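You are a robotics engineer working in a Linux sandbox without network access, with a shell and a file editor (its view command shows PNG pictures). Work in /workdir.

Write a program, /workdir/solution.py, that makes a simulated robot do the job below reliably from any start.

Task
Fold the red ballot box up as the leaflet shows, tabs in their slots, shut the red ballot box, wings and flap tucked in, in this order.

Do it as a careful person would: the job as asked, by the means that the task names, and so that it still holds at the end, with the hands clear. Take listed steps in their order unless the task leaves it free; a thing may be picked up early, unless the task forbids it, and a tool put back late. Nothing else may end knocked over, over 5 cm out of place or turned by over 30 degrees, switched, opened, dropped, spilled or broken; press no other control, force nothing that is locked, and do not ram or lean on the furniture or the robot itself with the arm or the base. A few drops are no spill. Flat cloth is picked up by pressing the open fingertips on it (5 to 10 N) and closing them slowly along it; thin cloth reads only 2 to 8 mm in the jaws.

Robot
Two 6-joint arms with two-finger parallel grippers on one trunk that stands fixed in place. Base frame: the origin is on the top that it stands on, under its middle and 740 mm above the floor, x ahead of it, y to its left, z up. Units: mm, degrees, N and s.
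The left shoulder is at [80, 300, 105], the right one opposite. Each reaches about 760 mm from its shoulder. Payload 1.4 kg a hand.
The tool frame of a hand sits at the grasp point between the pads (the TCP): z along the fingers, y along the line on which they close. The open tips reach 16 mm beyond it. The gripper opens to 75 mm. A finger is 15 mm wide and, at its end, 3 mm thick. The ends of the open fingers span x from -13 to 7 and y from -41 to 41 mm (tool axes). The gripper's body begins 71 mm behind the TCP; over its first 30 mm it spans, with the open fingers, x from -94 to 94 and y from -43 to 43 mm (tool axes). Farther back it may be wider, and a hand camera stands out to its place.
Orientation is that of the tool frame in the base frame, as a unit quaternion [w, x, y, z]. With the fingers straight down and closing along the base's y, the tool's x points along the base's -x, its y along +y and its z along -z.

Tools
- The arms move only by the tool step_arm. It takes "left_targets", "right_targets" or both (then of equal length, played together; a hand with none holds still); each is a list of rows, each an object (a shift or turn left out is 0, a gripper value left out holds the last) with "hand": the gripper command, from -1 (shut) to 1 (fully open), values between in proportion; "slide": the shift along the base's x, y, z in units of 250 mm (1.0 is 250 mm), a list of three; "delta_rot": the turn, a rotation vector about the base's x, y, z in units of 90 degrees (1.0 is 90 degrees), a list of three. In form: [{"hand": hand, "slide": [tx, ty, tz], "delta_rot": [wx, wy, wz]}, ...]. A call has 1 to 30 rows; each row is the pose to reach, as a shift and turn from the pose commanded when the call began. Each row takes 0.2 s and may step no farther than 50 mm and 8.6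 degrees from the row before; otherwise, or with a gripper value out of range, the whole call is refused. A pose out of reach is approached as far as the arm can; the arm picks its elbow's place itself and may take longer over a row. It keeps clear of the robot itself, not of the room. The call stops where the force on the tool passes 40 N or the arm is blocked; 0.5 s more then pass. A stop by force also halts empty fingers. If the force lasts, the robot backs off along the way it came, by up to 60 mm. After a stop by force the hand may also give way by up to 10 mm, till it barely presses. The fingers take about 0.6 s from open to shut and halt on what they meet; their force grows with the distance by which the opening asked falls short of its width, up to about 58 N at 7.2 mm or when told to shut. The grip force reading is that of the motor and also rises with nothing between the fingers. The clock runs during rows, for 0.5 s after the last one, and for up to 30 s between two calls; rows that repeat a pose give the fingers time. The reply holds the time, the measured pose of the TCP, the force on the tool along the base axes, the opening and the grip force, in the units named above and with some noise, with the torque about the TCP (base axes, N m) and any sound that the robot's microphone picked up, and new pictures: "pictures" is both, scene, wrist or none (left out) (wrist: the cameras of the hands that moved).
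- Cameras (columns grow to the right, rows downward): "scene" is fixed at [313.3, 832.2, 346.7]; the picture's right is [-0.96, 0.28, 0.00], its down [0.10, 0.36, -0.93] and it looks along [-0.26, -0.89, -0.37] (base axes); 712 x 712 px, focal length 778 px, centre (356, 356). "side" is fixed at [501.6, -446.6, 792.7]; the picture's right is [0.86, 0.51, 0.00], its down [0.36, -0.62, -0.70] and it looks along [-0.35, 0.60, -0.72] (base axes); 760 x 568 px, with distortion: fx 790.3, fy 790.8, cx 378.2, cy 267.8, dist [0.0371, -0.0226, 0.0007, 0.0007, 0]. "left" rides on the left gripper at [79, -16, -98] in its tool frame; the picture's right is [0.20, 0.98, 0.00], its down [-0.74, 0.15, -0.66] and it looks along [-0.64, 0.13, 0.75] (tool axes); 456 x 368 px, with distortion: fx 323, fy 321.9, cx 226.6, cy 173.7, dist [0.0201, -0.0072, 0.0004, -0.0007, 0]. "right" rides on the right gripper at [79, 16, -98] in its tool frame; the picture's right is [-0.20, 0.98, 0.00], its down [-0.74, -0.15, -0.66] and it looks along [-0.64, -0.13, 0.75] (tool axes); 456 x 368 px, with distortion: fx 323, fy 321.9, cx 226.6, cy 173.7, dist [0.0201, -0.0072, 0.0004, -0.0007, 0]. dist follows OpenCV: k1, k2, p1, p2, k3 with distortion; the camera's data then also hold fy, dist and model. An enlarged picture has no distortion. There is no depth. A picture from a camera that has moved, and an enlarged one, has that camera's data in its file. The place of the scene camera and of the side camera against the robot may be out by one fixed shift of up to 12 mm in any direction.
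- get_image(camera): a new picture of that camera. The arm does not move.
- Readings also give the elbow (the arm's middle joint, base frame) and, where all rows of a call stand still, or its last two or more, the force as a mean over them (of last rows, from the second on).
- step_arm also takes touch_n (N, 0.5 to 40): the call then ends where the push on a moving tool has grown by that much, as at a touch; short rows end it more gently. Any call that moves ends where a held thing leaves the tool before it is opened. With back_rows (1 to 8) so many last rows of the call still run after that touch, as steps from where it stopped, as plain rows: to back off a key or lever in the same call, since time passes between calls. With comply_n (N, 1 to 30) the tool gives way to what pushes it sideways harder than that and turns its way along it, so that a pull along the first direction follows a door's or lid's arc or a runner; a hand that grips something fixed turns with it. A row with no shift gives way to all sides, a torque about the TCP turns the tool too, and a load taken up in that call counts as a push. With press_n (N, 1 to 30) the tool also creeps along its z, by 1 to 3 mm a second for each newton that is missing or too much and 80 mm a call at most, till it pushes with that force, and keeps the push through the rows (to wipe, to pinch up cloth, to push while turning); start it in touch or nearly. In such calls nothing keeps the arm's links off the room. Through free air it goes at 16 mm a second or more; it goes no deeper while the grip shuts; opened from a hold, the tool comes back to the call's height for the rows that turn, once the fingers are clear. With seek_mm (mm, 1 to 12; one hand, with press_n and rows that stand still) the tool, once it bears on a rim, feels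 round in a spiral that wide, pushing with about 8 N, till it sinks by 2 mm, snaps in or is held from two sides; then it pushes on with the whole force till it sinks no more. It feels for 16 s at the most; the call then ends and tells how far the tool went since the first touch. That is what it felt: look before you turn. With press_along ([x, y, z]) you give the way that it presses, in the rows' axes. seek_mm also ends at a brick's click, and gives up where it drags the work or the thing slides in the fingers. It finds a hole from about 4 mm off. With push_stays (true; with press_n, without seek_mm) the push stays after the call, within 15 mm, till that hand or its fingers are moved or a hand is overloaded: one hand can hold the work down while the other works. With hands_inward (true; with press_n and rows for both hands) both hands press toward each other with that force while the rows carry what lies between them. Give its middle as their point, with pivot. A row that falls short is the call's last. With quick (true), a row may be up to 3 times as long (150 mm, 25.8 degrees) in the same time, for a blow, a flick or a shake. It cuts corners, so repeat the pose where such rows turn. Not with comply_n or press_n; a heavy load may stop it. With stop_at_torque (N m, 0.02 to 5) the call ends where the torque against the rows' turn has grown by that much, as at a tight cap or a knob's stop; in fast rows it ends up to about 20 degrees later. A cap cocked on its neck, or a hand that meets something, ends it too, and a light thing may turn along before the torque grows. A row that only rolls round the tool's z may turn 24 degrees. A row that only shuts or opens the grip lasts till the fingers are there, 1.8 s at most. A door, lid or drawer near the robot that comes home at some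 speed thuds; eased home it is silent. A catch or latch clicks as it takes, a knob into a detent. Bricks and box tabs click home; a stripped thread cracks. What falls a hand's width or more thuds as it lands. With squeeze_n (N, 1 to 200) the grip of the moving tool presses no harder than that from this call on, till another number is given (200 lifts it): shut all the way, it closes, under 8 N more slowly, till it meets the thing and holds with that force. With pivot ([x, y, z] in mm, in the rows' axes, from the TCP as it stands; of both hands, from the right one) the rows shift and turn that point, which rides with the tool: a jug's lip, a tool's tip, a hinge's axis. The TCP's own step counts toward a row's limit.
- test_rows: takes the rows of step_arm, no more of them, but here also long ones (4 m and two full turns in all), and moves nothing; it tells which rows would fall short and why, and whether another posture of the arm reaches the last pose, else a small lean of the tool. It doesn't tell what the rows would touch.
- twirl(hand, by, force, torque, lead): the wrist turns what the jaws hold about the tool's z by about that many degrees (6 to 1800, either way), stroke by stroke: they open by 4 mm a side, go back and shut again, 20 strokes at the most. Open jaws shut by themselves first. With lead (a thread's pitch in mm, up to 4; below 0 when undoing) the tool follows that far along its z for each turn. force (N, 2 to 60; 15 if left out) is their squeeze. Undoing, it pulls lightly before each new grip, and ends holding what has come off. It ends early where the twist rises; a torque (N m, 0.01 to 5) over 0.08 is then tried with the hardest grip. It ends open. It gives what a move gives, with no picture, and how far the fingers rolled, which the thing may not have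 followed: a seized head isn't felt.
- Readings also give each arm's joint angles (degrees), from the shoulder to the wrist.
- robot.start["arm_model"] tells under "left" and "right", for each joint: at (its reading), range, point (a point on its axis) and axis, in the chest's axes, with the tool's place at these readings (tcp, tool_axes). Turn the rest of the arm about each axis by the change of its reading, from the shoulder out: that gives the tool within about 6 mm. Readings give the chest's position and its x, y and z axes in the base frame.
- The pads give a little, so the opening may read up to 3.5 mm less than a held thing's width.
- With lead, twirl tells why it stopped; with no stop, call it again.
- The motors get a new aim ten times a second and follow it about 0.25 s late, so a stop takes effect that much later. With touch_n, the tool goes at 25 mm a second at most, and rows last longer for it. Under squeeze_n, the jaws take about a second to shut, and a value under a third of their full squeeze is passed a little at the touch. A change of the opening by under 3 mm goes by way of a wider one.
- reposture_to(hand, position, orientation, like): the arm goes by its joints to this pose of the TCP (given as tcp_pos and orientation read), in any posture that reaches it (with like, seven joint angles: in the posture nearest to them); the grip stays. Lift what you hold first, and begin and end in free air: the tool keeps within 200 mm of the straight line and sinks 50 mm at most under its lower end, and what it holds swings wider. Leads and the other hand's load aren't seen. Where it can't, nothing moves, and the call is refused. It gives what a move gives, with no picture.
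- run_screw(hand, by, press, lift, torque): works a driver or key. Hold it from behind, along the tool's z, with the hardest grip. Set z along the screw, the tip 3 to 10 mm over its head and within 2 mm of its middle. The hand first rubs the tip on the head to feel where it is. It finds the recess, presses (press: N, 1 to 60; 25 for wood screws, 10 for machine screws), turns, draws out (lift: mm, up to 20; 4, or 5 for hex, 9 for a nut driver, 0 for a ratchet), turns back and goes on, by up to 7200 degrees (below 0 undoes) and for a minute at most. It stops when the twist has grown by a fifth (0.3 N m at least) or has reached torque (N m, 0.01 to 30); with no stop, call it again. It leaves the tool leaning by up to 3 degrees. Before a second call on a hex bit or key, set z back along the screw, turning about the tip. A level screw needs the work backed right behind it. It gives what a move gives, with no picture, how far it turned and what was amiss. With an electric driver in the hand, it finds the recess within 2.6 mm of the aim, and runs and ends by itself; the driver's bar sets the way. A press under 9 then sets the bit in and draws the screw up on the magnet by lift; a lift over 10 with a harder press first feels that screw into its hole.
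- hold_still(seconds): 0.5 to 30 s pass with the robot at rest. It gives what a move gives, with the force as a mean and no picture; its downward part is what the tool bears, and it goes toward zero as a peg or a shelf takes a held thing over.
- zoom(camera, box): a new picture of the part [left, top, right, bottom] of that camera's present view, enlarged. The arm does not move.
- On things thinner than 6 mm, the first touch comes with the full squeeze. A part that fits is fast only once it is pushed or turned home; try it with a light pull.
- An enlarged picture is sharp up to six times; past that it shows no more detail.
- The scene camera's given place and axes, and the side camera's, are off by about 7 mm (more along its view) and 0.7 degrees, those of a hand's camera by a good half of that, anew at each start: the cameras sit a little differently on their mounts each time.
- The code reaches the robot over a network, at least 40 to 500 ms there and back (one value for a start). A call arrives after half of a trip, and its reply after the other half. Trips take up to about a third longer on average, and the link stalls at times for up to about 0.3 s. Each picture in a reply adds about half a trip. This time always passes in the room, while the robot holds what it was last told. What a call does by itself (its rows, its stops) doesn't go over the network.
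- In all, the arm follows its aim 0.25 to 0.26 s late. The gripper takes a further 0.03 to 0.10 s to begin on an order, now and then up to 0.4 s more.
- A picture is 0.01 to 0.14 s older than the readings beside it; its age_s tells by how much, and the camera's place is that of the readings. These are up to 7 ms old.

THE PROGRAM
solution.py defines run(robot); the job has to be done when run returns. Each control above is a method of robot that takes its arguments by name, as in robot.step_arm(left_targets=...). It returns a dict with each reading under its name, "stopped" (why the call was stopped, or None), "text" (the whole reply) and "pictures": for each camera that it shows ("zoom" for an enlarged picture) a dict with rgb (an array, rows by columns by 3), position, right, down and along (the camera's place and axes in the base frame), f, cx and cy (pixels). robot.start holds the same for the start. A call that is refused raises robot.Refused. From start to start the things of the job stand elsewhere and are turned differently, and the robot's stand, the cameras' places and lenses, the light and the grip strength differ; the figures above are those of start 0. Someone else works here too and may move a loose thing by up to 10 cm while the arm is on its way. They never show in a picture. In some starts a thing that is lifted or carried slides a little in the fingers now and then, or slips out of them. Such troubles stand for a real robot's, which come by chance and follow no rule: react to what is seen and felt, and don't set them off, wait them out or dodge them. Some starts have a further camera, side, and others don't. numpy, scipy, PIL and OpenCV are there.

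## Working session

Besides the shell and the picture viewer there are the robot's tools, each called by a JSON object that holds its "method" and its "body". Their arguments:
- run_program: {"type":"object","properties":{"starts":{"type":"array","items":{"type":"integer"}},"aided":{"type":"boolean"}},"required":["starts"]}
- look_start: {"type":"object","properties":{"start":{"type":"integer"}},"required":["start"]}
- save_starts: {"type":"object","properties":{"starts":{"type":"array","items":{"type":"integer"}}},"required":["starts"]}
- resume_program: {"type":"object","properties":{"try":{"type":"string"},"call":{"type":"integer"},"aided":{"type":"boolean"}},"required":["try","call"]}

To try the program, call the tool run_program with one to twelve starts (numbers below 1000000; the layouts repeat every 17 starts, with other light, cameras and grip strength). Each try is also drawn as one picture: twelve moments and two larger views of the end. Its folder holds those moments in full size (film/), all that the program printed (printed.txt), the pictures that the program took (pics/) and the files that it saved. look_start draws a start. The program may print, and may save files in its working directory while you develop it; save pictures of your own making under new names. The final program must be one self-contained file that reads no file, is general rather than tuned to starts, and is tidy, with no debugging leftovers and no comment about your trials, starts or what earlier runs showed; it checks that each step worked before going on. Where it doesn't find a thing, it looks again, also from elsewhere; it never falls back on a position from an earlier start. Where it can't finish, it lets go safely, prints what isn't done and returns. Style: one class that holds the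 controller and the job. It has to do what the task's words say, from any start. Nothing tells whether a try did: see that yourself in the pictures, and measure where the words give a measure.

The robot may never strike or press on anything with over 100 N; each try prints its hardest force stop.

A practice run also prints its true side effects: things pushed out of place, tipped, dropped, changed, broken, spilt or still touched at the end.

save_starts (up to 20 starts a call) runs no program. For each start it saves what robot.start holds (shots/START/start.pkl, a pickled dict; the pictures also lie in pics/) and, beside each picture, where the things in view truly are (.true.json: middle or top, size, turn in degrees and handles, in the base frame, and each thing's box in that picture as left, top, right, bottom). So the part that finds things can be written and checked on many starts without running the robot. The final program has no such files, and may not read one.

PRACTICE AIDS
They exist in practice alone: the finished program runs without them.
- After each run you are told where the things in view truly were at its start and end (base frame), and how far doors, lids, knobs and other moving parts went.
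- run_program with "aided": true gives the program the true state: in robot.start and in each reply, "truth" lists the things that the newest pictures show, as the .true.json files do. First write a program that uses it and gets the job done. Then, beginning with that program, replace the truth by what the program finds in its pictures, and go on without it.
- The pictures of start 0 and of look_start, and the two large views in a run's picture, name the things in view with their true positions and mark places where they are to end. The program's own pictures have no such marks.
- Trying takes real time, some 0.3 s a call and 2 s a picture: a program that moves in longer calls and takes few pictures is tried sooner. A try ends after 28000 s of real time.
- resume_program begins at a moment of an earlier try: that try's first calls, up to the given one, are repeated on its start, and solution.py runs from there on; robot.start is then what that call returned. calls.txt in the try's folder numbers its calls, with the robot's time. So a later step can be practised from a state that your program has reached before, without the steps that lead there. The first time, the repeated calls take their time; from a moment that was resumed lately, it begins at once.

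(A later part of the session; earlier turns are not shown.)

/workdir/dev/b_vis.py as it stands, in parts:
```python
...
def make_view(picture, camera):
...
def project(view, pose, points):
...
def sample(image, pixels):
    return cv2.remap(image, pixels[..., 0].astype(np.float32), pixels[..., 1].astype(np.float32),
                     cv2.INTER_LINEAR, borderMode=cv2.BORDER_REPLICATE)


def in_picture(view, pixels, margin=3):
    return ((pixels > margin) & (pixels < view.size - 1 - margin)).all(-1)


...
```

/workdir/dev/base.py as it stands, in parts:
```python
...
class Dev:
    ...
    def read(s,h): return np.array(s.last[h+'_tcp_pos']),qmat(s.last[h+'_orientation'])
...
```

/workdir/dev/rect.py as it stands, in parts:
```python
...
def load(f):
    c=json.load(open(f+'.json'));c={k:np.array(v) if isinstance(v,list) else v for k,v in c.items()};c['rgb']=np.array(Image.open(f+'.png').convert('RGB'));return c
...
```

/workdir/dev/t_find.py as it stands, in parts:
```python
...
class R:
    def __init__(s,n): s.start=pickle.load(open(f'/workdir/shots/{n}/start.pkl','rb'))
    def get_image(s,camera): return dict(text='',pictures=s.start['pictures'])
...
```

```bash
cd /workdir; cat dev/c_ctl.py
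```

```text
class Unfinished(Exception):
    """A step of the job could not be done."""


class BallotBoxJob:
    """Controller and job: calibrates on the blank, then folds the box step by step."""

    ARM_SPREAD = np.array([9, 9, 4, 0.6, 1.2, 0.3, 1.2, 1.2, 1.2, 2.5, 2, 4, 4, 4, 4, 0.6, 0.6, 0.6])
    CAMERA_SPREAD = np.array([8, 8, 8, 0.7, 0.7, 0.7])

    def __init__(self, robot):
        self.robot = robot
        self.reading = robot.start
        self.box = np.zeros(len(STATE))
        self.error = {h: np.zeros(18) for h in HANDS}    # stand, joint offsets, camera mount
        self.mount, self.eye, self.fixed = {}, {}, {}
        self.sent = {h: self.read_pose(h) for h in HANDS}
        self.grip = {h: 75.0 for h in HANDS}
        self.home = {h: np.array([0, 15, 82, 78, 90, 0.0]) for h in HANDS}
        self.load = {h: (np.zeros(3), np.zeros(3)) for h in HANDS}    # force, and where on the tool
        for name, picture in robot.start["pictures"].items():
            view = make_view(picture, name)
            if name in HANDS:
                p, r = chain(name, np.delete(robot.start["arm_model"][name]["at"], 2))[0]
                self.mount[name], self.eye[name] = ((view.given[0] - p) @ r, r.T @ view.given[1]), view
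            else:
                self.fixed[name], self.error[name] = view, np.zeros(6)

    # ------------------------------------------------------------ readings

    def call(self, control, **arguments):
        reply = getattr(self.robot, control)(**arguments)
        if "left_tcp_pos" in reply:
            self.reading = reply
        return reply

    def read_pose(self, hand):
        r = Rotation.from_quat(np.roll(self.reading[hand + "_orientation"], -1)).as_matrix()
        return self.reading[hand + "_tcp_pos"] + TIP * r[:, 2], r

    def joints(self, hand):
        return joints_for(hand, self.read_pose(hand))

    def pose(self, hand):
        """Where the tool truly is, bent by what it pushes with."""
        q = self.joints(hand)
        return true_pose(hand, q, self.error[hand], sag(hand, q) - FLEX * torques(hand, q, *self.load[hand]))

    def opening(self, hand):
        return self.reading[hand + "_gripper_width"]

    def force(self, hand):
        """The force on the tool along the box's axes."""
        return np.array(self.reading.get(hand + "_mean force", self.reading[hand + "_contact_force"])) @ self.box_axes()

    def box_axes(self):
        return turn(z=self.box[3])

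    def to_base(self, point):
        return self.box_axes() @ point + [self.box[0], self.box[1], 0]

    def to_box(self, point):
        return (point - np.array([self.box[0], self.box[1], 0])) @ self.box_axes()

    def tip(self, hand):
        return self.to_box(self.pose(hand)[0])

    def spot(self, panel, point, angles=()):
        """Place and axes of a point of the flat blank, in the box's axes, with some creases at other angles."""
        state = np.r_[np.zeros(6), self.box[6:]]
        for name, value in dict(angles).items():
            state[STATE[name]] = value
        r, p = (part[INDEX[panel]] for part in panel_frames(state))
        return r @ point + p, r

    def angle(self, name):
        return self.box[STATE[name]]

    # ------------------------------------------------------------ motion

    def aim(self, place, r, push=(0, 0, 0), grip=None, at=(0, 0, 0)):
        """A waypoint in the box's axes: the place for the tool's point `at`, tool axes and the force to push with."""
        b = self.box_axes()
        return SimpleNamespace(pose=(self.to_base(place - r @ at), b @ r), load=(b @ push, at), grip=grip)

    def command(self, hand, aim):
        """The motor angles to ask for, so that the soft arm gets to an aim."""
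        q = motor_angles(hand, aim.pose, self.error[hand])
        return q + (GIVE + FLEX) * torques(hand, q, *aim.load)

    def move(self, step=25.0, hold=0, **ways):
        """Takes one or both hands through their waypoints, in step with each other."""
        ways = {h: w if isinstance(w, list) else [w] for h, w in ways.items()}
        self.drive({h: [(self.command(h, a), a.grip) for a in w] for h, w in ways.items()}, step, hold)
        for hand, way in ways.items():
            self.load[hand] = way[-1].load

    def drive(self, ways, step=25.0, hold=0):
        """Plays lists of (motor angles, opening), straight in joint space between them."""
        rows, now = {h: [] for h in ways}, {h: joints_for(h, self.sent[h]) for h in ways}
        for k in range(max(map(len, ways.values()))):
            goals = {h: (np.clip(w[min(k, len(w) - 1)][0], LOW + 1, HIGH - 1), w[min(k, len(w) - 1)][1])
                     for h, w in ways.items()}
            count = 1
            for hand, (q, _) in goals.items():
                poses = [chain(hand, now[hand] + (q - now[hand]) * t)[0] for t in np.linspace(0, 1, 5)]
                for (p0, r0), (p1, r1) in zip(poses, poses[1:]):
                    count = max(count, int(4 * max(np.linalg.norm(p1 - p0) / step,
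                                                   np.linalg.norm(turn_of(r1 @ r0.T)) / 7.5) + 0.999))
            for hand, (q, grip) in goals.items():
                self.grip[hand] = self.grip[hand] if grip is None else grip
                rows[hand] += [(chain(hand, now[hand] + (q - now[hand]) * (i + 1) / count)[0], self.grip[hand])
                               for i in range(count)]
                now[hand] = q
        rows = {h: r + r[-1:] * hold for h, r in rows.items()}
        for first in range(0, max(map(len, rows.values())), 30):
            targets = {}
            for hand, all_rows in rows.items():
                p0, r0 = self.sent[hand]
                targets[hand + "_targets"] = [
                    {"slide": ((p - TIP * r[:, 2] - p0 + TIP * r0[:, 2]) / 250).tolist(),
                     "delta_rot": (turn_of(r @ r0.T) / 90).tolist(), "hand": float(np.clip(grip / 37.5 - 1, -1, 1))}
                    for (p, r), grip in all_rows[first:first + 30]]
                self.sent[hand] = all_rows[first:first + 30][-1][0]
            reply = self.call("step_arm", **targets)
            if reply["stopped"] or "out of reach" in reply["text"]:
                for hand in rows:
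                    self.sent[hand] = self.read_pose(hand)
                raise Unfinished(reply["stopped"] or "a pose was out of reach")

    def shape(self, hand):
        return np.vstack(arm_shape(hand, self.joints(hand), self.opening(hand), self.error[hand]))

    def rooms(self, hand, q, opening, frames, other):
        """How far an arm keeps from its own root, the mast, the other arm, the table and the card."""
        root, middle, tool = arm_shape(hand, q, opening, self.error[hand])
        outer = np.vstack([middle, tool])
        return np.array([gap(tool, root) + 10, gap(outer, MAST_BALLS), gap(np.vstack([root, outer]), other),
                         (outer[:, 2] - outer[:, 3]).min(), (card_distance(frames, outer[:, :3]) - outer[:, 3]).min()])

    def travel(self, hand, goal, grip=None, margin=20, hold=0):
        """Takes a hand through free air to an aim or to motor angles."""
        if isinstance(goal, SimpleNamespace):
            goal, grip = motor_angles(hand, goal.pose, self.error[hand]), goal.grip
        start, grip = joints_for(hand, self.sent[hand]), self.grip[hand] if grip is None else grip
        goal, frames, other = np.clip(goal, LOW + 1, HIGH - 1), panel_frames(self.box), self.shape(OTHER[hand])
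        opening = max(grip, self.grip[hand])
        ends = [(q, self.rooms(hand, q, opening, frames, other)) for q in (start, goal)]

        def is_free(q):
            need = np.min([room - 3 + 0.1 * np.linalg.norm((q - end) * SWEEP) for end, room in ends], 0)
            return (self.rooms(hand, q, opening, frames, other) > np.minimum(need, margin)).all()

        way = free_way(start, goal, is_free)
        if way is None:
            raise Unfinished(f"there is no free way for the {hand} hand")
        self.load[hand] = np.zeros((2, 3))
        self.drive({hand: [(q, grip) for q in way]}, 45, hold)

    def take_over(self, hand):
        """Sets the commanded pose to a known one, a little above where the hand is."""
        p, r = self.read_pose(hand)
        p = p + [-20, 0, 10]
        self.call("reposture_to", hand=hand, position=(p - TIP * r[:, 2]).tolist(),
                  orientation=np.roll(Rotation.from_matrix(r).as_quat(), 1).tolist())
        self.sent[hand] = (p, r)

    # ------------------------------------------------------------ looking

    def camera_pose(self, view, error=None):
        error = self.error[view.camera] if error is None else error
        if view.camera not in HANDS:
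            return view.given[0] + error[:3], view.given[1] @ turn(*error[3:])
        p, r = true_pose(view.camera, view.joints[view.camera], error, view.bent)
        place, look = self.mount[view.camera]
        return p + r @ (place + error[12:15]), r @ look @ turn(*error[15:])

    def note_robot(self, view):
        """Stores with a view how the robot stood."""
        view.joints = {h: self.joints(h) for h in HANDS}
        view.openings = {h: self.opening(h) for h in HANDS}
        if view.camera in HANDS:
            hand, (place, look) = view.camera, self.mount[view.camera]
            r = view.given[1] @ look.T
            q = view.joints[hand] = joints_for(hand, (view.given[0] - r @ place, r))
            view.bent = sag(hand, q) - FLEX * torques(hand, q, *self.load[hand])
        self.mask_robot(view, self.error)
        return view

    def mask_robot(self, view, errors):
        view.rods, view.hands = list(MAST), []
        for hand, q in view.joints.items():
            own, margin = hand == view.camera, 7 if errors[hand].any() else 18
            view.hands.append((true_pose(hand, q, errors[hand], view.bent if own else None), view.openings[hand],
                               5 if own else margin))
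            view.rods += [(a, b, size + margin - 3) for a, b, size in arm_rods(hand, q, errors[hand])[:9 if own else 12]]

    def picture(self, camera):
        """A new view; a fixed camera is zoomed in on the box."""
        if camera in HANDS:
            return self.note_robot(make_view(self.call("get_image", camera=camera)["pictures"][camera], camera))
        whole, (r, p) = self.fixed[camera], panel_frames(self.box)
        panel = RIM[:, 0].astype(int)
        pixels = project(whole, self.camera_pose(whole), np.einsum("nij,nj->ni", r[panel, :, :2], RIM[:, 1:3]) + p[panel])
        middle = (pixels.min(0) + pixels.max(0)) / 2
        half = whole.size * np.clip((np.ptp(pixels, axis=0) / whole.size).max() * 0.65, 0.1, 0.5)
        middle = np.clip(middle, half, whole.size - half)
        box = [int(v) for v in (*(middle - half), *(middle + half))]
        return self.note_robot(make_view(self.call("zoom", camera=camera, box=box)["pictures"]["zoom"], camera))

    def spread(self, shift=0.0, yaw=0.0, tilt=0.0, **creases):
        spread = np.zeros(len(STATE))
        spread[:6] = shift, shift, tilt, yaw, tilt, tilt
        for name, value in creases.items():
            spread[STATE[name]] = value
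        return spread

    def fit_box(self, views, spread, reaches=(14, 9, 5, 3, 3), start=None):
        """Fits the box's state to views; each hand camera may be off by a little."""
        poses, n = [self.camera_pose(v) for v in views], len(STATE)
        slack = [[0.25] * 2 if v.camera in HANDS else [0, 0] for v in views]

        def model(x):
            frames = panel_frames(x[:n])
            return [((p, r @ turn(*x[n + 2 * k:n + 2 * k + 2])), frames) for k, (p, r) in enumerate(poses)]

        none = np.zeros(2 * len(views))
        fit = fit_edges(views, model, np.r_[self.box if start is None else start, none], np.r_[self.box, none],
                        np.r_[spread, np.ravel(slack)], reaches)
        fit.x = fit.x[:n]
        return fit

    # ------------------------------------------------------------ calibration

    def find_blank(self):
        views = [self.note_robot(make_view(self.call("get_image", camera=c)["pictures"][c], c)) for c in self.fixed]
        score, (x, y, yaw) = search_blank(views, [self.camera_pose(v) for v in views])
        self.box[:] = 0
        self.box[[0, 1, 3]] = x, y, yaw
        return score

    def survey_aims(self, hand):
        """Varied postures from which the hand's camera sees much of the blank."""
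        s, frames, random = SIGN[hand], panel_frames(self.box), np.random.default_rng(0)
        view = self.eye[hand]
        place, look = self.mount[hand]
        options = []
        for _ in range(1500):
            tip = self.to_base([random.uniform(-130, 130), random.uniform(-120, 100), random.uniform(50, 150)])
            r = (turn(z=np.degrees(np.arctan2(tip[1] - 300 * s, tip[0] - 60))) @ turn(y=random.uniform(-45, 15))
                 @ turn(x=random.uniform(-45, 45)) @ turn(z=random.uniform(-100, 100)) @ DOWN)
            q = joints_for(hand, (tip, r))
            if joint_room(q) < 10 or s * tip[1] < -70 or not self.is_roomy(hand, q):
                continue
            view.rods, view.hands = MAST, [((tip, r), 0, 5)]
            pixels = silhouette(view, (tip + r @ place, r @ look), frames, RIM[::3])[2]
            if len(pixels) > 30:
                options.append((np.sqrt(len(pixels)) * np.linalg.det(np.cov(pixels.T)) ** 0.25, q))
            if len(options) >= 90:
                break
        options = [q for _, q in sorted(options, key=lambda o: -o[0])[:45]]
        chosen = options[:1]
        while len(chosen) < min(8, len(options)):
            chosen.append(max(options, key=lambda q: min(np.linalg.norm((q - c) * [2, 2, 2, 1.5, 1.5, 0.6])
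                                                         for c in chosen)))
        return chosen[:1] + sorted(chosen[1:], key=lambda q: q[5])

    def is_roomy(self, hand, q):
        """Whether the uncalibrated hand stays over the blank, well above it and away from the robot."""
        root, middle, tool = arm_shape(hand, q, 0, self.error[hand])
        depth = self.to_box(tool[:, :3])[:, 1]
        return ((tool[:, 2] - tool[:, 3]).min() > 40 and gap(tool, root) > 25 and depth.max() < 230
                and depth.min() > -260 and gap(np.vstack([middle, tool]), MAST_BALLS) > 40)

    def calibrate(self):
        """Finds the errors of arms and cameras, and the blank's place, from pictures of the flat blank."""
        views = [self.picture(c) for c in self.fixed]
        self.adjust(views, [], (14, 9, 5, 3))
        apexes = []
        for hand in HANDS:
            for k, q in enumerate(self.survey_aims(hand)):
                self.travel(hand, q, 0, 30, hold=2)
                views.append(self.picture(hand))
                self.add_view(views, k == 0)
            apexes += self.see_fingertips(hand, views)
            self.travel(hand, self.home[hand], 0)
        return self.adjust(views, apexes, (5, 3, 3))

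    def add_view(self, views, first):
        """Brings the newest hand view into the calibration of its arm."""
        view, frames = views[-1], panel_frames(self.box)
        hand, pose = view.camera, self.camera_pose(view)
        du, dv = np.degrees(picture_shift(view, pose, frames, 54 if first else 36) / view.focal)

        def moved(x):
            return pose[0] + x[:3], pose[1] @ turn(*x[3:])

        def follow(x):
            p, r = moved(x)
            tool = r @ (self.mount[hand][1] @ turn(*self.error[hand][15:])).T
            k = HANDS.index(hand)
            view.hands[k] = ((p - tool @ (self.mount[hand][0] + self.error[hand][12:15]), tool), *view.hands[k][1:])

        fit = fit_edges([view], lambda x: [(moved(x), frames)], [0, 0, 0, dv, -du, 0], np.zeros(6),
                        np.array([10, 10, 10, 4, 4, 4.0]), (16, 12, 8, 5, 3, 3), before=follow)
        if fit.share[0] < 0.6:
            views.pop()
            return
        view.match = match_edges(view, moved(fit.x), frames, 2)
        own = [v for v in views if v.camera == hand]

        def errors(x):
            return np.concatenate([edge_errors(v, self.camera_pose(v, x), frames, v.match) / 3 for v in own]
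                                  + [x / self.ARM_SPREAD])

        x = self.error[hand].copy()
        for _ in range(3):
            base = errors(x)
            x -= np.linalg.lstsq(np.column_stack([(errors(x + d) - base) / 0.02 for d in 0.02 * np.eye(18)]), base,
                                 rcond=None)[0]
        self.error[hand] = x

    def see_fingertips(self, hand, views):
        """Pixels of the fingertips, open and shut, seen against the plain floor of the blank."""
        end = np.sign(self.to_box(SHOULDER[hand])[0])
        options = [axes((0, 0.45 * y, -1), (0, y, 0)) for y in (1, -1)]
        options = [self.aim((10 * end, 0, 40), r) for r in options]
        aim = max(options, key=lambda a: joint_room(self.command(hand, a)))
        found = []
        for grip, sides in ((75, (1, -1)), (0, (0,))):
            aim.grip = grip
            self.travel(hand, aim, hold=5)
            view = self.picture(hand)
            views.append(view)
            p, r = self.pose(hand)
            for side in sides:
                point = np.array([5.7, side * (self.opening(hand) / 2 + 1.1), -0.5])
                guess, behind = project(view, self.camera_pose(view), p + np.array([point, point - [0, 0, 8]]) @ r.T)
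                apex = finger_apex(view, guess, unit(guess - behind))
                if apex is not None:
                    found.append((view, point, apex))
        return found

    def adjust(self, views, apexes, reaches):
        """One fit of the blank's place and all errors to all views."""
        names = sorted({v.camera for v in views})
        spreads = [self.ARM_SPREAD if c in HANDS else self.CAMERA_SPREAD for c in names]
        cuts = np.cumsum([3] + [len(s) for s in spreads])

        def errors_of(x):
            return {**self.error, **dict(zip(names, np.split(x, cuts)[1:]))}

        def model(x):
            state, errors = np.zeros(len(STATE)), errors_of(x)
            state[[0, 1, 3]] = x[:3]
            frames = panel_frames(state)
            return [(self.camera_pose(v, errors[v.camera]), frames) for v in views]

        def apex_errors(x):
            out = [np.zeros(0)]
            for view, point, pixel in apexes:
                error, (place, look) = errors_of(x)[view.camera], self.mount[view.camera]
                out.append((project(view, (place + error[12:15], look @ turn(*error[15:])), point) - pixel) / 0.5)
            return np.concatenate(out)

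        def mask(x):
            for view in views:
                self.mask_robot(view, errors_of(x))

        x = np.concatenate([self.box[[0, 1, 3]]] + [self.error[c] for c in names])
        fit = fit_edges(views, model, x, np.r_[x[:3], np.zeros(len(x) - 3)], np.concatenate([[50, 50, 20]] + spreads),
                        reaches, apex_errors, mask)
        self.box[[0, 1, 3]], self.error = fit.x[:3], errors_of(fit.x)
        fit.apex = apex_errors(fit.x)
        return fit
```

```bash
cd /workdir; cat dev/b_vis.py; cat dev/d_job.py; cat dev/devkit.py; cat dev/exp.py; cat mk v; cat dev/off.py
```

```text
# ---------------------------------------------------------------- pictures
# A camera pose is (place, axes with the columns right, down, along).

RED = 0.2  # share of red above which a pixel is card


def make_view(picture, camera):
    image = cv2.GaussianBlur(picture["rgb"].astype(np.float32), (0, 0), 0.7)
    excess = image[..., 0] - (image[..., 1] + image[..., 2]) / 2
    u, _, v = np.linalg.svd(np.array([picture["right"], picture["down"], picture["along"]], float).T)
    return SimpleNamespace(
        camera=camera, rgb=picture["rgb"], excess=excess, red=excess / (image.sum(2) + 12),
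        given=(np.array(picture["position"], float), u @ v), size=np.array(excess.shape[::-1]),
        focal=np.array([picture["f"], picture.get("fy", picture["f"])]),
        centre=np.array([picture["cx"], picture["cy"]]) - 0.5, lens=picture.get("dist"), rods=[], hands=[])


def project(view, pose, points):
    local = (points - pose[0]) @ pose[1]
    x, y = (np.clip(local[..., k] / np.maximum(local[..., 2], 1e-3), -1.6, 1.6) for k in (0, 1))
    if view.lens is not None:
        k1, k2, p1, p2 = view.lens[:4]
        rr = x * x + y * y
        grow = 1 + k1 * rr + k2 * rr * rr
        x, y = (x * grow + 2 * p1 * x * y + p2 * (rr + 2 * x * x), y * grow + p1 * (rr + 2 * y * y) + 2 * p2 * x * y)
    return np.stack([x, y], -1) * view.focal + view.centre


def sample(image, pixels):
    return cv2.remap(image, pixels[..., 0].astype(np.float32), pixels[..., 1].astype(np.float32),
                     cv2.INTER_LINEAR, borderMode=cv2.BORDER_REPLICATE)


def in_picture(view, pixels, margin=3):
    return ((pixels > margin) & (pixels < view.size - 1 - margin)).all(-1)


def behind_robot(view, origin, points):
    """Which points the robot hides from a camera at origin."""
    hidden = np.zeros(len(points), bool)
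    for a, b, size in view.rods:
        hidden |= rod_distance(origin, points, np.asarray(a, float), np.asarray(b, float)) < size
    for (p, r), opening, margin in view.hands:
        o, d = (origin - p) @ r, (points - origin) @ r
        parts = [(PALM_HULL, o, d)] + [(hull, o * [1, s, 1] - [0, opening / 2, 0], d * [1, s, 1])
                                       for hull in FINGER_HULLS for s in (1, -1)]
        for hull, start, rays in parts:
            slope = rays @ hull[:, :3].T
            t = -(hull[:, :3] @ start + hull[:, 3] - margin) / np.where(abs(slope) < 1e-9, 1e-9, slope)
            hidden |= np.where(slope < 0, t, 0).max(1).clip(0) < np.where(slope >= 0, t, 1).min(1).clip(None, 1)
    return hidden


def silhouette(view, pose, frames, rim=RIM):
    """Visible samples of the card's outline: panel, flat point, pixel, outward normal."""
    r, p = frames
    panel, origin = rim[:, 0].astype(int), pose[0]
    facing = np.sign(((origin - p) * r[:, :, 2]).sum(1))[panel]
    flat = np.column_stack([rim[:, 1:3], HALF * facing])
    points = np.einsum("nij,nj->ni", r[panel], flat) + p[panel]
    pixels, rays = project(view, pose, points), points - origin
    far = np.linalg.norm(rays, axis=1)
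    keep = in_picture(view, pixels) & (rays @ pose[1][:, 2] > 20) & (abs((rays * r[panel, :, 2]).sum(1)) > 0.06 * far)
    rim, panel, facing, flat, points, pixels, rays, far = (
        a[keep] for a in (rim, panel, facing, flat, points, pixels, rays, far))
    outward = np.cross(rays, np.einsum("nij,nj->ni", r[panel, :, :2], rim[:, 3:5])) * facing[:, None]
    outward /= np.linalg.norm(outward, axis=1)[:, None] + 1e-9
    normals = project(view, pose, points + outward) - pixels
    normals /= np.linalg.norm(normals, axis=1)[:, None] + 1e-9
    keep = np.isinf(first_hit(frames, origin, rays + outward * (2.5 * np.maximum(1, far / view.focal[0]))[:, None]))
    keep[keep] = first_hit(frames, origin, (rays - 0.3 * outward)[keep]) > 1 - 6 / far[keep]
    keep[keep] = ~behind_robot(view, origin, points[keep])
    return panel[keep], flat[keep], pixels[keep], normals[keep]


def match_edges(view, pose, frames, reach):
    """Pairs the outline with steps from red to not red within reach pixels."""
    panel, flat, pixels, normals = silhouette(view, pose, frames)
    found, offset = np.zeros(len(panel), bool), np.zeros(len(panel))
    if len(panel):
        t = np.arange(-reach - 3, reach + 3.01, 0.5)
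        line = pixels[:, None] + normals[:, None] * t[None, :, None]
        excess, red, seen, t = sample(view.excess, line), sample(view.red, line), in_picture(view, line, 0), t[6:-6]
        step = excess[:, 4:-8] - excess[:, 8:-4]
        crossing = (red[:, :-12] > RED) & (red[:, 12:] < RED) & seen[:, :-12] & seen[:, 12:]
        score = np.where(crossing, step * np.exp(-0.5 * (t / reach) ** 2), 0)
        row, best = np.arange(len(panel)), score.argmax(1).clip(1, len(t) - 2)
        a, b, c = (step[row, best + k] for k in (-1, 0, 1))
        offset = t[best] + np.clip(0.25 * (a - c) / np.minimum(a - 2 * b + c, -1e-6), -0.5, 0.5)
        found = score[row, best] > 4
    return SimpleNamespace(panel=panel[found], flat=flat[found], normals=normals[found], sought=panel,
                           pixels=(pixels + normals * offset[:, None])[found])


def edge_errors(view, pose, frames, match):
    points = np.einsum("nij,nj->ni", frames[0][match.panel], match.flat) + frames[1][match.panel]
    return ((project(view, pose, points) - match.pixels) * match.normals).sum(1)


def fit_edges(views, model, x, prior, spread, reaches, extra=None, before=None):
    """Robust least squares of x; model(x) gives (camera pose, panel frames) for each view."""
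    x, free = np.array(x, float), np.flatnonzero(spread > 0)
    for reach in reaches:
        if before:
            before(x)
        matches = [match_edges(v, *m, reach) for v, m in zip(views, model(x))]

        def errors(y):
            return np.concatenate([edge_errors(v, *m, e) for v, m, e in zip(views, model(y), matches)]
                                  + [extra(y) if extra else []])

        base, count = errors(x), sum(len(m.panel) for m in matches)
        slope = np.column_stack([(errors(x + 0.02 * np.eye(len(x))[k]) - base) / 0.02 for k in free])
        change = np.zeros(len(free))
        for _ in range(6):
            weight = 0.4 / (1 + ((base + slope @ change) / max(1.0, reach / 3)) ** 2) ** 2
            weight[count:] = 1
            info = slope.T @ (slope * weight[:, None]) + np.diag(spread[free] ** -2.0)
            change = -np.linalg.solve(info, slope.T @ (weight * base) + (x - prior)[free] / spread[free] ** 2)
        x[free] += change
    doubt = np.zeros(len(x))
    doubt[free] = np.sqrt(np.diag(np.linalg.inv(info)))
    left = np.split((base + slope @ change)[:count], np.cumsum([len(m.panel) for m in matches])[:-1])
    return SimpleNamespace(x=x, doubt=doubt, matches=matches, agree=[abs(e) < 2 for e in left],
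                           share=[(abs(e) < 2).sum() / max(1, len(m.sought)) for e, m in zip(left, matches)])


def picture_shift(view, pose, frames, span):
    """The shift in the picture that lays the outline best on the rim of the red."""
    _, _, pixels, normals = silhouette(view, pose, frames)
    if not len(pixels):
        return np.zeros(2)
    card = cv2.GaussianBlur((view.red > RED).astype(np.float32), (0, 0), 3)
    steps = np.arange(-span, span + 1, 3)
    shifts = np.stack(np.meshgrid(steps, steps), -1).reshape(-1, 1, 2)
    score = (sample(card, pixels - 5 * normals + shifts) - sample(card, pixels + 5 * normals + shifts)).mean(1)
    return shifts[score.argmax(), 0]


def search_blank(views, poses, cell=4.0):
    """Place and yaw of the flat blank on the table, and how well it fits there."""
    xs, ys = np.arange(-500, 900, cell), np.arange(-800, 800, cell)
    points = np.stack([*np.meshgrid(xs, ys), np.full((len(ys), len(xs)), 2 * HALF)], -1)
    votes = np.zeros(points.shape[:2], np.float32)
    for view, pose in zip(views, poses):
        pixels = project(view, pose, points)
        red, seen = sample(view.red, pixels) > RED, in_picture(view, pixels) & ((points - pose[0]) @ pose[1][:, 2] > 50)
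        seen[seen & ~red] = ~behind_robot(view, pose[0], points[seen & ~red])
        votes += seen * np.where(red, 1, -1)
    votes, half, best = votes.clip(-1, 1), int(330 / cell), (-np.inf, None)
    for yaw in range(0, 360, 3):
        shape = np.zeros((2 * half + 1,) * 2, np.float32)
        for _, _, _, outline in PANELS.values():
            cv2.fillConvexPoly(shape, np.int32(16 * (np.array(outline) @ turn(z=yaw)[:2, :2].T / cell + half)), 1,
                               shift=4)
        score = cv2.matchTemplate(votes, (2 * shape - cv2.dilate(shape, np.ones((9, 9)))) / shape.sum(), cv2.TM_CCORR)
        row, column = np.unravel_index(score.argmax(), score.shape)
        if score.max() > best[0]:
            best = (float(score.max()), (xs[column + half], ys[row + half], yaw))
    return best


def finger_apex(view, guess, up):
    """Pixel of a dark fingertip in front of the red card, near a guess; None if it is not clear."""
    steps = np.arange(-26, 26, 0.25)
    across = np.array([-up[1], up[0]])
    patch = sample(view.excess, guess - steps[:, None, None] * up + steps[None, :, None] * across)
    dark = (patch < 0.5 * np.percentile(patch, 70)).astype(np.uint8)
    _, labels = cv2.connectedComponents(dark)
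    if not 0.03 < dark.mean() < 0.45 or not labels[-1].any():
        return None
    rows, columns = np.nonzero(labels == np.bincount(labels[-1][labels[-1] > 0]).argmax())
    end = columns[rows < rows.min() + 14]
    if rows.min() == 0 or np.ptp(end) > 70:
        return None
    return guess - steps[rows.min()] * up + (steps[0] + 0.25 * end.mean()) * across


    # ------------------------------------------------------------ handling

    def press_down(self, hand, place, r, force, at=(0, 0, 0)):
        """Lowers the tool onto what lies at a place, till it bears on it."""
        place = np.array(place, float)
        for _ in range(6):
            self.move(12, hold=2, **{hand: self.aim(place, r, (0, 0, -2), at=at)})
            if self.force(hand)[2] > 2:
                break
            place[2] -= 2
        else:
            raise Unfinished(f"the {hand} hand finds nothing to press on")
        if force > 2:
            self.move(20, **{hand: self.aim(place, r, (0, 0, -force), at=at)})
        return place

    def lift_off(self, hand, r, height=30):
        """Takes the load off a pressing hand where it is, and raises it."""
        place = self.tip(hand)
        self.move(20, **{hand: [self.aim(place, r), self.aim(place + [0, 0, height], r)]})

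    def slide_blank(self, goal):
        """Both hands press on the flat blank and take it toward a place (x, y, yaw), by 60 degrees at most."""
        start, to_box = self.box[[0, 1, 3]], self.box_axes().T
        angle = (goal[2] - start[2] + 180) % 360 - 180
        angle /= np.ceil(abs(angle) / 60 + 1e-6)
        shift, flat = to_box @ np.r_[goal[:2] - start[:2], 0], panel_frames(self.box)
        grips, far = {}, np.array([[0, 0, 5000, 0]])

        def way(point, t):
            return point + t * (shift + turn(z=angle) @ point - point)

        for hand in HANDS:
            s, options = SIGN[hand], []
            for x, y, lean in product((0, -40, 40, 80), (120, 90, 150), (3, 25)):
                point = to_box @ turn(z=-angle / 2) @ [x, s * y, 3]
                r = to_box @ axes((0.2, -s * sind(lean), -cosd(lean)), (-1, 0, 0))
                around = self.to_base(point) + block((-12, 12), (-12, 12), (0,))
                if card_distance(flat, around).max() < 3:
                    aims = [self.aim(way(point, t), r) for t in (0, 0.5, 1)]
                    room = min(min(3 * joint_room(q), 260 - a.pose[0][0] + 30, *self.rooms(hand, q, 0, flat, far)[:2])
                               for a in aims for q in [self.command(hand, a)])
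                    options.append((min(room, 40) - abs(x) / 10 - abs(y - 125) / 5 - lean / 2, room, point, r))
            _, room, *grips[hand] = max(options, key=lambda o: o[0], default=(0, 0))
            if room < 10:
                raise Unfinished("the blank is out of reach")
        for hand, (point, r) in grips.items():
            self.travel(hand, self.aim(point + [0, 0, 20], r, grip=0))
        for hand, (point, r) in grips.items():
            grips[hand][0] = self.press_down(hand, point, r, 10)
        count = int(max(np.linalg.norm(way(point, 1) - point) for point, _ in grips.values()) / 14) + 1
        for t in np.minimum(np.arange(1, count + 2) / count, 1):
            self.move(**{hand: self.aim(turn(z=angle * t) @ point + t * shift, r,
                                        np.r_[-self.force(hand)[:2].clip(-7, 7), -10])
                         for hand, (point, r) in grips.items()})
            if round(t*count)%3==0: self.show('dragged')
        for hand, (_, r) in grips.items():
            self.lift_off(hand, r, 40)
        self.box[[0, 1, 3]] = *goal[:2], start[2] + angle

import pickle, base64, zlib, time, traceback
from PIL import Image
np.set_printoptions(precision=1, suppress=True, linewidth=200)
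TN={'front wall':'front','back wall':'back','lid':'lid','tuck flap':'flap'}
for w,e in (('right','+'),('left','-')):
    TN.update({w+' front ear':'front ear'+e,w+' back ear':'back ear'+e,w+' outer wall':'outer'+e,w+' wall top':'top'+e,w+' inner wall':'inner'+e,w+' lid wing':'wing'+e})
def short(n): return {'front':'F','back':'B','lid':'L','flap':'P'}.get(n) or (''.join(w[0] for w in n.split())+n[-1])
def ints(v): return '['+','.join(f'{x:.0f}' for x in v)+']'
class Dev(BallotBoxJob):
    def __init__(s,robot):
        s.n=0;s.truth={};s.t0=time.time();s.fresh=set()
        if STATE_BLOB:
            s.__dict__.update(pickle.loads(zlib.decompress(base64.b64decode(STATE_BLOB))));s.robot=robot;s.t0=time.time()
        else: super().__init__(robot)
        s.note(robot.start)
    def note(s,r):
        if r.get('truth'): s.fresh=set()
        for x in r.get('truth') or []:
            if x['name'].startswith('red ballot box'): s.truth[TN.get(x['name'][15:],x['name'][15:])]=x;s.fresh.add(TN.get(x['name'][15:],''))
    def call(s,control,**a):
        s.n+=1;r=super().call(control,**a);s.note(r)
        extra=[l for l in r['text'].split('\n') if not l.startswith(('chest','taken','t:','left_','right_')) and 'times;' not in l and 'joints allow' not in l]
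        if extra: print('TEXT',s.n,extra)
        return r
    def drive(s,ways,*a,**k):
        for h,w in ways.items():
            for q,g in w:
                if joint_room(q)<1: print('LIMIT',s.n+1,h,ints(q));break
        return super().drive(ways,*a,**k)
    def true_state(s):
        t=s.truth;x=s.box.copy()
        for n in NAMES[1:]:
            if n in t: x[STATE[n]]=t[n]['now']
        x[:2]=t['']['centre'][:2];x[3]=t['']['yaw']
        if 'outer+' in s.fresh and 'outer-' in s.fresh:
            u=np.array(t['outer+']['pivot'])-t['outer-']['pivot'];x[3]=np.degrees(np.arctan2(u[1],u[0]))
        return x
    def gauge(s):
        "offset between my frame and the truth"
        t=s.true_state();s.dyaw=s.box[3]-t[3];s.dpos=s.box[:3]-turn(z=s.dyaw)@t[:3]
    def cheat(s):
        t=s.true_state();t[:3]=turn(z=s.dyaw)@t[:3]+s.dpos;t[3]+=s.dyaw;s.box=t
    def show(s,tag,hands=HANDS):
        t=s.true_state() if s.truth else s.box
        a=' '.join(f"{short(n)}={t[STATE[n]]:.0f}"+('' if n in s.fresh else '?') for n in NAMES[1:] if abs(t[STATE[n]])>1.5)
        b=s.truth.get('',{})
        print(f"{tag}#{s.n}",' '.join(f"{h[0].upper()}{ints(s.tip(h))}f{ints(s.force(h))}g{s.opening(h):.0f}" for h in hands),ints(b.get('centre',s.box[:2])),f"{t[3]:.0f}/{b.get('tilt',0)}",a)
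    def keep(s,name,view,state=None,overlay=True):
        im=view.rgb.copy()
        if overlay:
            for u in silhouette(view,s.camera_pose(view),panel_frames(s.box if state is None else state))[2]: cv2.circle(im,tuple(np.round(u).astype(int).tolist()),1,(0,255,255),-1)
        Image.fromarray(im).save(f'v{s.n:03d}_{name}_{view.camera}.jpg',quality=88)
    def snap(s,name,*cams,overlay=False):
        for c in cams or s.fixed: s.keep(name,s.picture(c),overlay=overlay)
    def check(s,name):
        d={k:v for k,v in s.__dict__.items() if k!='robot'};d['reading']={k:v for k,v in s.reading.items() if k!='pictures'}
        for k in('eye','fixed'): d[k]={c:SimpleNamespace(**{a:b for a,b in v.__dict__.items() if a not in('rgb','excess','red')}) for c,v in d[k].items()}
        pickle.dump(d,open(f'ck_{name}.pkl','wb'));print('CHECK',name,'call',s.n,'t',s.reading['t'],'real',round(time.time()-s.t0))
    def audit(s,hand,aims,tag=''):
        "clearances of aims: joints, root, mast, other arm, table, card"
        other=s.shape(OTHER[hand]);fr=panel_frames(s.box);g=s.grip[hand]
        for a in aims:
            g=g if a.grip is None else a.grip
            q=motor_angles(hand,a.pose,s.error[hand]);print(tag,ints(s.command(hand,a)),ints(s.rooms(hand,q,g,fr,other)))
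    def close(s,name,cam,point,mm=30):
        "zoomed picture round a point given in box axes"
        if cam in HANDS:
            p,r=s.pose(cam);place,look=s.mount[cam];e=s.error[cam];pose=(p+r@(place+e[12:15]),r@look@turn(*e[15:]));v=s.eye[cam]
        else: v=s.fixed[cam];pose=s.camera_pose(v)
        w=s.to_base(np.asarray(point,float));u=project(v,pose,w);h=v.size/v.size[0]*mm*v.focal[0]/np.linalg.norm(w-pose[0]);u=np.clip(u,h,v.size-h)
        r=s.call('zoom',camera=cam,box=[int(x) for x in(*(u-h),*(u+h))])
        im=(255*(r['pictures']['zoom']['rgb']/255.)**.6).astype(np.uint8);Image.fromarray(im).save(f'v{s.n:03d}_{name}_{cam}.jpg',quality=88)
    def point(s,hand,at):
        p,r=s.pose(hand);return s.to_box(p+r@at)
    def setup(s):
        print('found',s.find_blank(),s.box[:4])
        for h in HANDS: s.take_over(h)
        fit=s.calibrate();print('share',np.round(fit.share,2).tolist(),'apex',fit.apex);print(s.box[:4],{k:v for k,v in s.error.items()})
        if s.truth: s.gauge();print('gauge',s.dpos,s.dyaw)
        s.check('cal')
def run(robot):
    s=Dev(robot);s.home={h:np.array([0,15,82,78,90,0.]) for h in HANDS}
    for k in range(4):
        s.slide_blank(np.array([200,-70 if abs(s.box[3])<20 else -20,0.]));s.snap('A','side',overlay=True);print(s.box[:4]);s.cheat();print(s.box[:4])
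        if abs(s.box[3])<4 and np.linalg.norm(s.box[:2]-[200,-70])<12: break
    s.check('A')
#!/usr/bin/env python3
"mk [checkpoint.pkl]: dev build of solution.py from dev/*.py + dev/exp.py"
import sys,base64,zlib,pickle,glob
import numpy
blob='None'
if len(sys.argv)>1:
    f=sorted(glob.glob(f'/workdir/runs/{sys.argv[1]}*/ck_{sys.argv[2]}.pkl'))[-1];b=open(f,'rb').read();blob=repr(base64.b64encode(zlib.compress(b)).decode());print(f,'call',pickle.loads(b)['n'])
src=''.join(open(f'/workdir/dev/{n}.py').read() for n in('a_geo','b_vis','c_ctl','d_job','devkit','exp'))
open('/workdir/solution.py','w').write(src+'\nSTATE_BLOB='+blob+'\n');compile(src,'solution.py','exec')
#!/usr/bin/env python3
"v COLS WIDTH [regex] [rundir-glob]: montage of the newest run's saved views"
import sys,glob,re,os
sys.path.insert(0,'/workdir/dev')
from mont import mont
d=sorted(glob.glob('/workdir/runs/'+(sys.argv[4] if len(sys.argv)>4 else '*')))[-1]
f=[x for x in sorted(glob.glob(d+'/v*.png')+glob.glob(d+'/v*.jpg')) if re.search(sys.argv[3] if len(sys.argv)>3 else '.',os.path.basename(x))]
if os.path.exists('/workdir/pics/m.png'): os.remove('/workdir/pics/m.png')
print(d,len(f));mont(f,cols=int(sys.argv[1]),w=int(sys.argv[2]))
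"offline run of the built solution.py on an ideal robot (needs a checkpoint blob)"
import sys,numpy as np
G={};exec(open('/workdir/solution.py').read(),G)
from scipy.spatial.transform import Rotation
D=G['Dev']
def call(s,control,**a):
    s.n+=1;r=dict(s.reading);r.update(text='',stopped=None)
    for h in G['HANDS']:
        p,R=s.sent[h];r[h+'_tcp_pos']=p-16*R[:,2];r[h+'_orientation']=np.roll(Rotation.from_matrix(R).as_quat(),1);r[h+'_gripper_width']=s.grip[h]
    s.reading=r;return r
D.call=call;D.force=lambda s,h:np.array([0,0,9.]);D.close=D.snap=lambda *a,**k:None;D.cheat=lambda s:None;D.check=lambda *a:None
old=D.move
def move(s,*a,**k):
    for h in G['HANDS']:
        if h in k: w=k[h] if isinstance(k[h],list) else [k[h]];s.audit(h,w[::max(1,len(w)//3)],h[0])
    old(s,*a,**k)
D.move=move
class R: start={}
G['run'](R())
```

View /workdir/start0/pics/000_side.png

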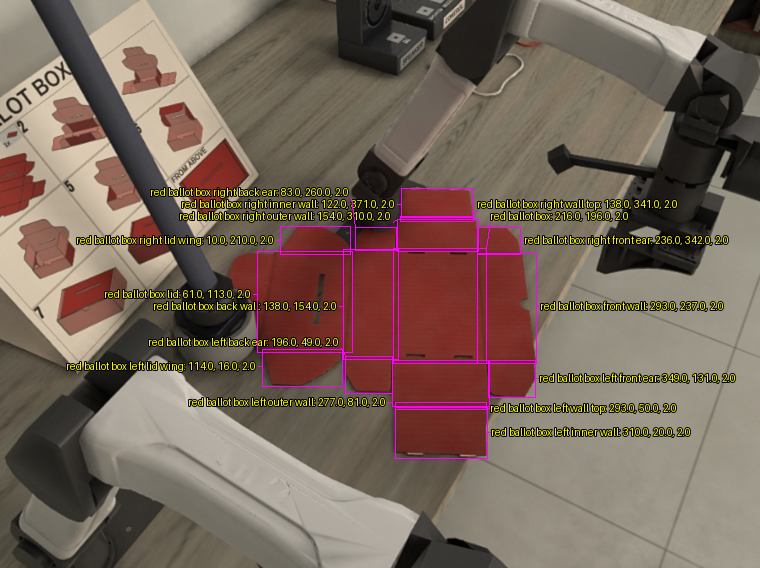

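```bash
cd /workdir; ls runs; ls; ls runs/023*; cat shots/11/pics/*side*.true.json | python3 -c "
import json,sys
d=json.load(sys.stdin)
for x in (d if isinstance(d,list) else d.get('things',d)):
    print(x) if ('ballot box'==x['name'][4:] or 'ballot' not in x['name'] or 'front wall' in x['name']) else None
"
```

```text
002_start13
002_start16
003_start13
004_start11
005_start11
006_start11
007_start3
008_start11
009_start3
009_start8
010_start11
010_start3
011_start11
012_start11
013_start11
014_start11
014_start3
015_start11
016_start11
017_start11
018_start11
019_start11
020_start11
021_start11
022_start11
023_start11
dev
mk
pics
runs
shots
solution.py
start0
v
calls.txt
film
film.png
printed.txt
solution.py
{'name': 'red ballot box', 'centre': [186.0, 17.0, 2.0], 'size': [196.0, 113.0, 3.0], 'yaw': 80.0, 'tilt': 0, 'foot_top_z': [0.0, 3.0], 'box': [287, 312, 461, 451]}
{'name': 'red ballot box front wall', 'centre': [273.0, 1.0, 2.0], 'moves': 'turns', 'axis': [-0.18, -0.98, 0.0], 'pivot': [242.0, 6.0, 2.0], 'now': 0.0, 'shut_open': [90.0, 0.0], 'box': [339, 369, 491, 489]}
```

```bash
cd /workdir
cat > /tmp/r.py <<'E'
import pickle,sys,json,glob
G={};exec(open('/workdir/dev/a_geo.py').read()+open('/workdir/dev/b_vis.py').read(),G);globals().update(G)
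ims=[]
for n in range(17):
    st=pickle.load(open(f'/workdir/shots/{n}/start.pkl','rb'))
    c='side' if 'side' in st['pictures'] else 'scene'
    v=make_view(st['pictures'][c],c)
    xs,ys=np.arange(520,-330,-3.),np.arange(450,-450,-3.)
    P=np.stack([*np.meshgrid(xs,ys,indexing='ij'),np.zeros((len(xs),len(ys)))],-1)
    u=project(v,v.given,P);im=sample(v.rgb,u);im[~in_picture(v,u,0)]=0
    im=(255*(im/255.)**.7).astype(np.uint8)
    r=int((520-292)/3);im[r,::6]=(0,255,255);im[r,1::6]=(0,255,255)
    cv2.putText(im,f'{n} {c}',(3,14),0,.5,(255,255,0),1);ims.append(im)
    seen={}
    for f in glob.glob(f'/workdir/shots/{n}/pics/*.true.json'):
        d=json.load(open(f))
        for x in (d if isinstance(d,list) else d.get('things',d)):
            if 'ballot' not in x['name']: seen[x['name']]=[int(a) for a in x.get('centre',x.get('top'))[:2]]
    print(n,seen)
ims+= [ims[0]*0]
cv2.imwrite('/workdir/pics/m.png',np.vstack([np.hstack(ims[k:k+6]) for k in (0,6,12)])[...,::-1])
E
python3 /tmp/r.py
```

```text
0 {}
1 {}
2 {}
3 {}
4 {'loudspeaker': [463, -500], 'white plug': [335, -501]}
5 {}
6 {}
7 {}
8 {}
9 {}
10 {}
11 {}
12 {}
13 {}
14 {}
15 {}
16 {}
```

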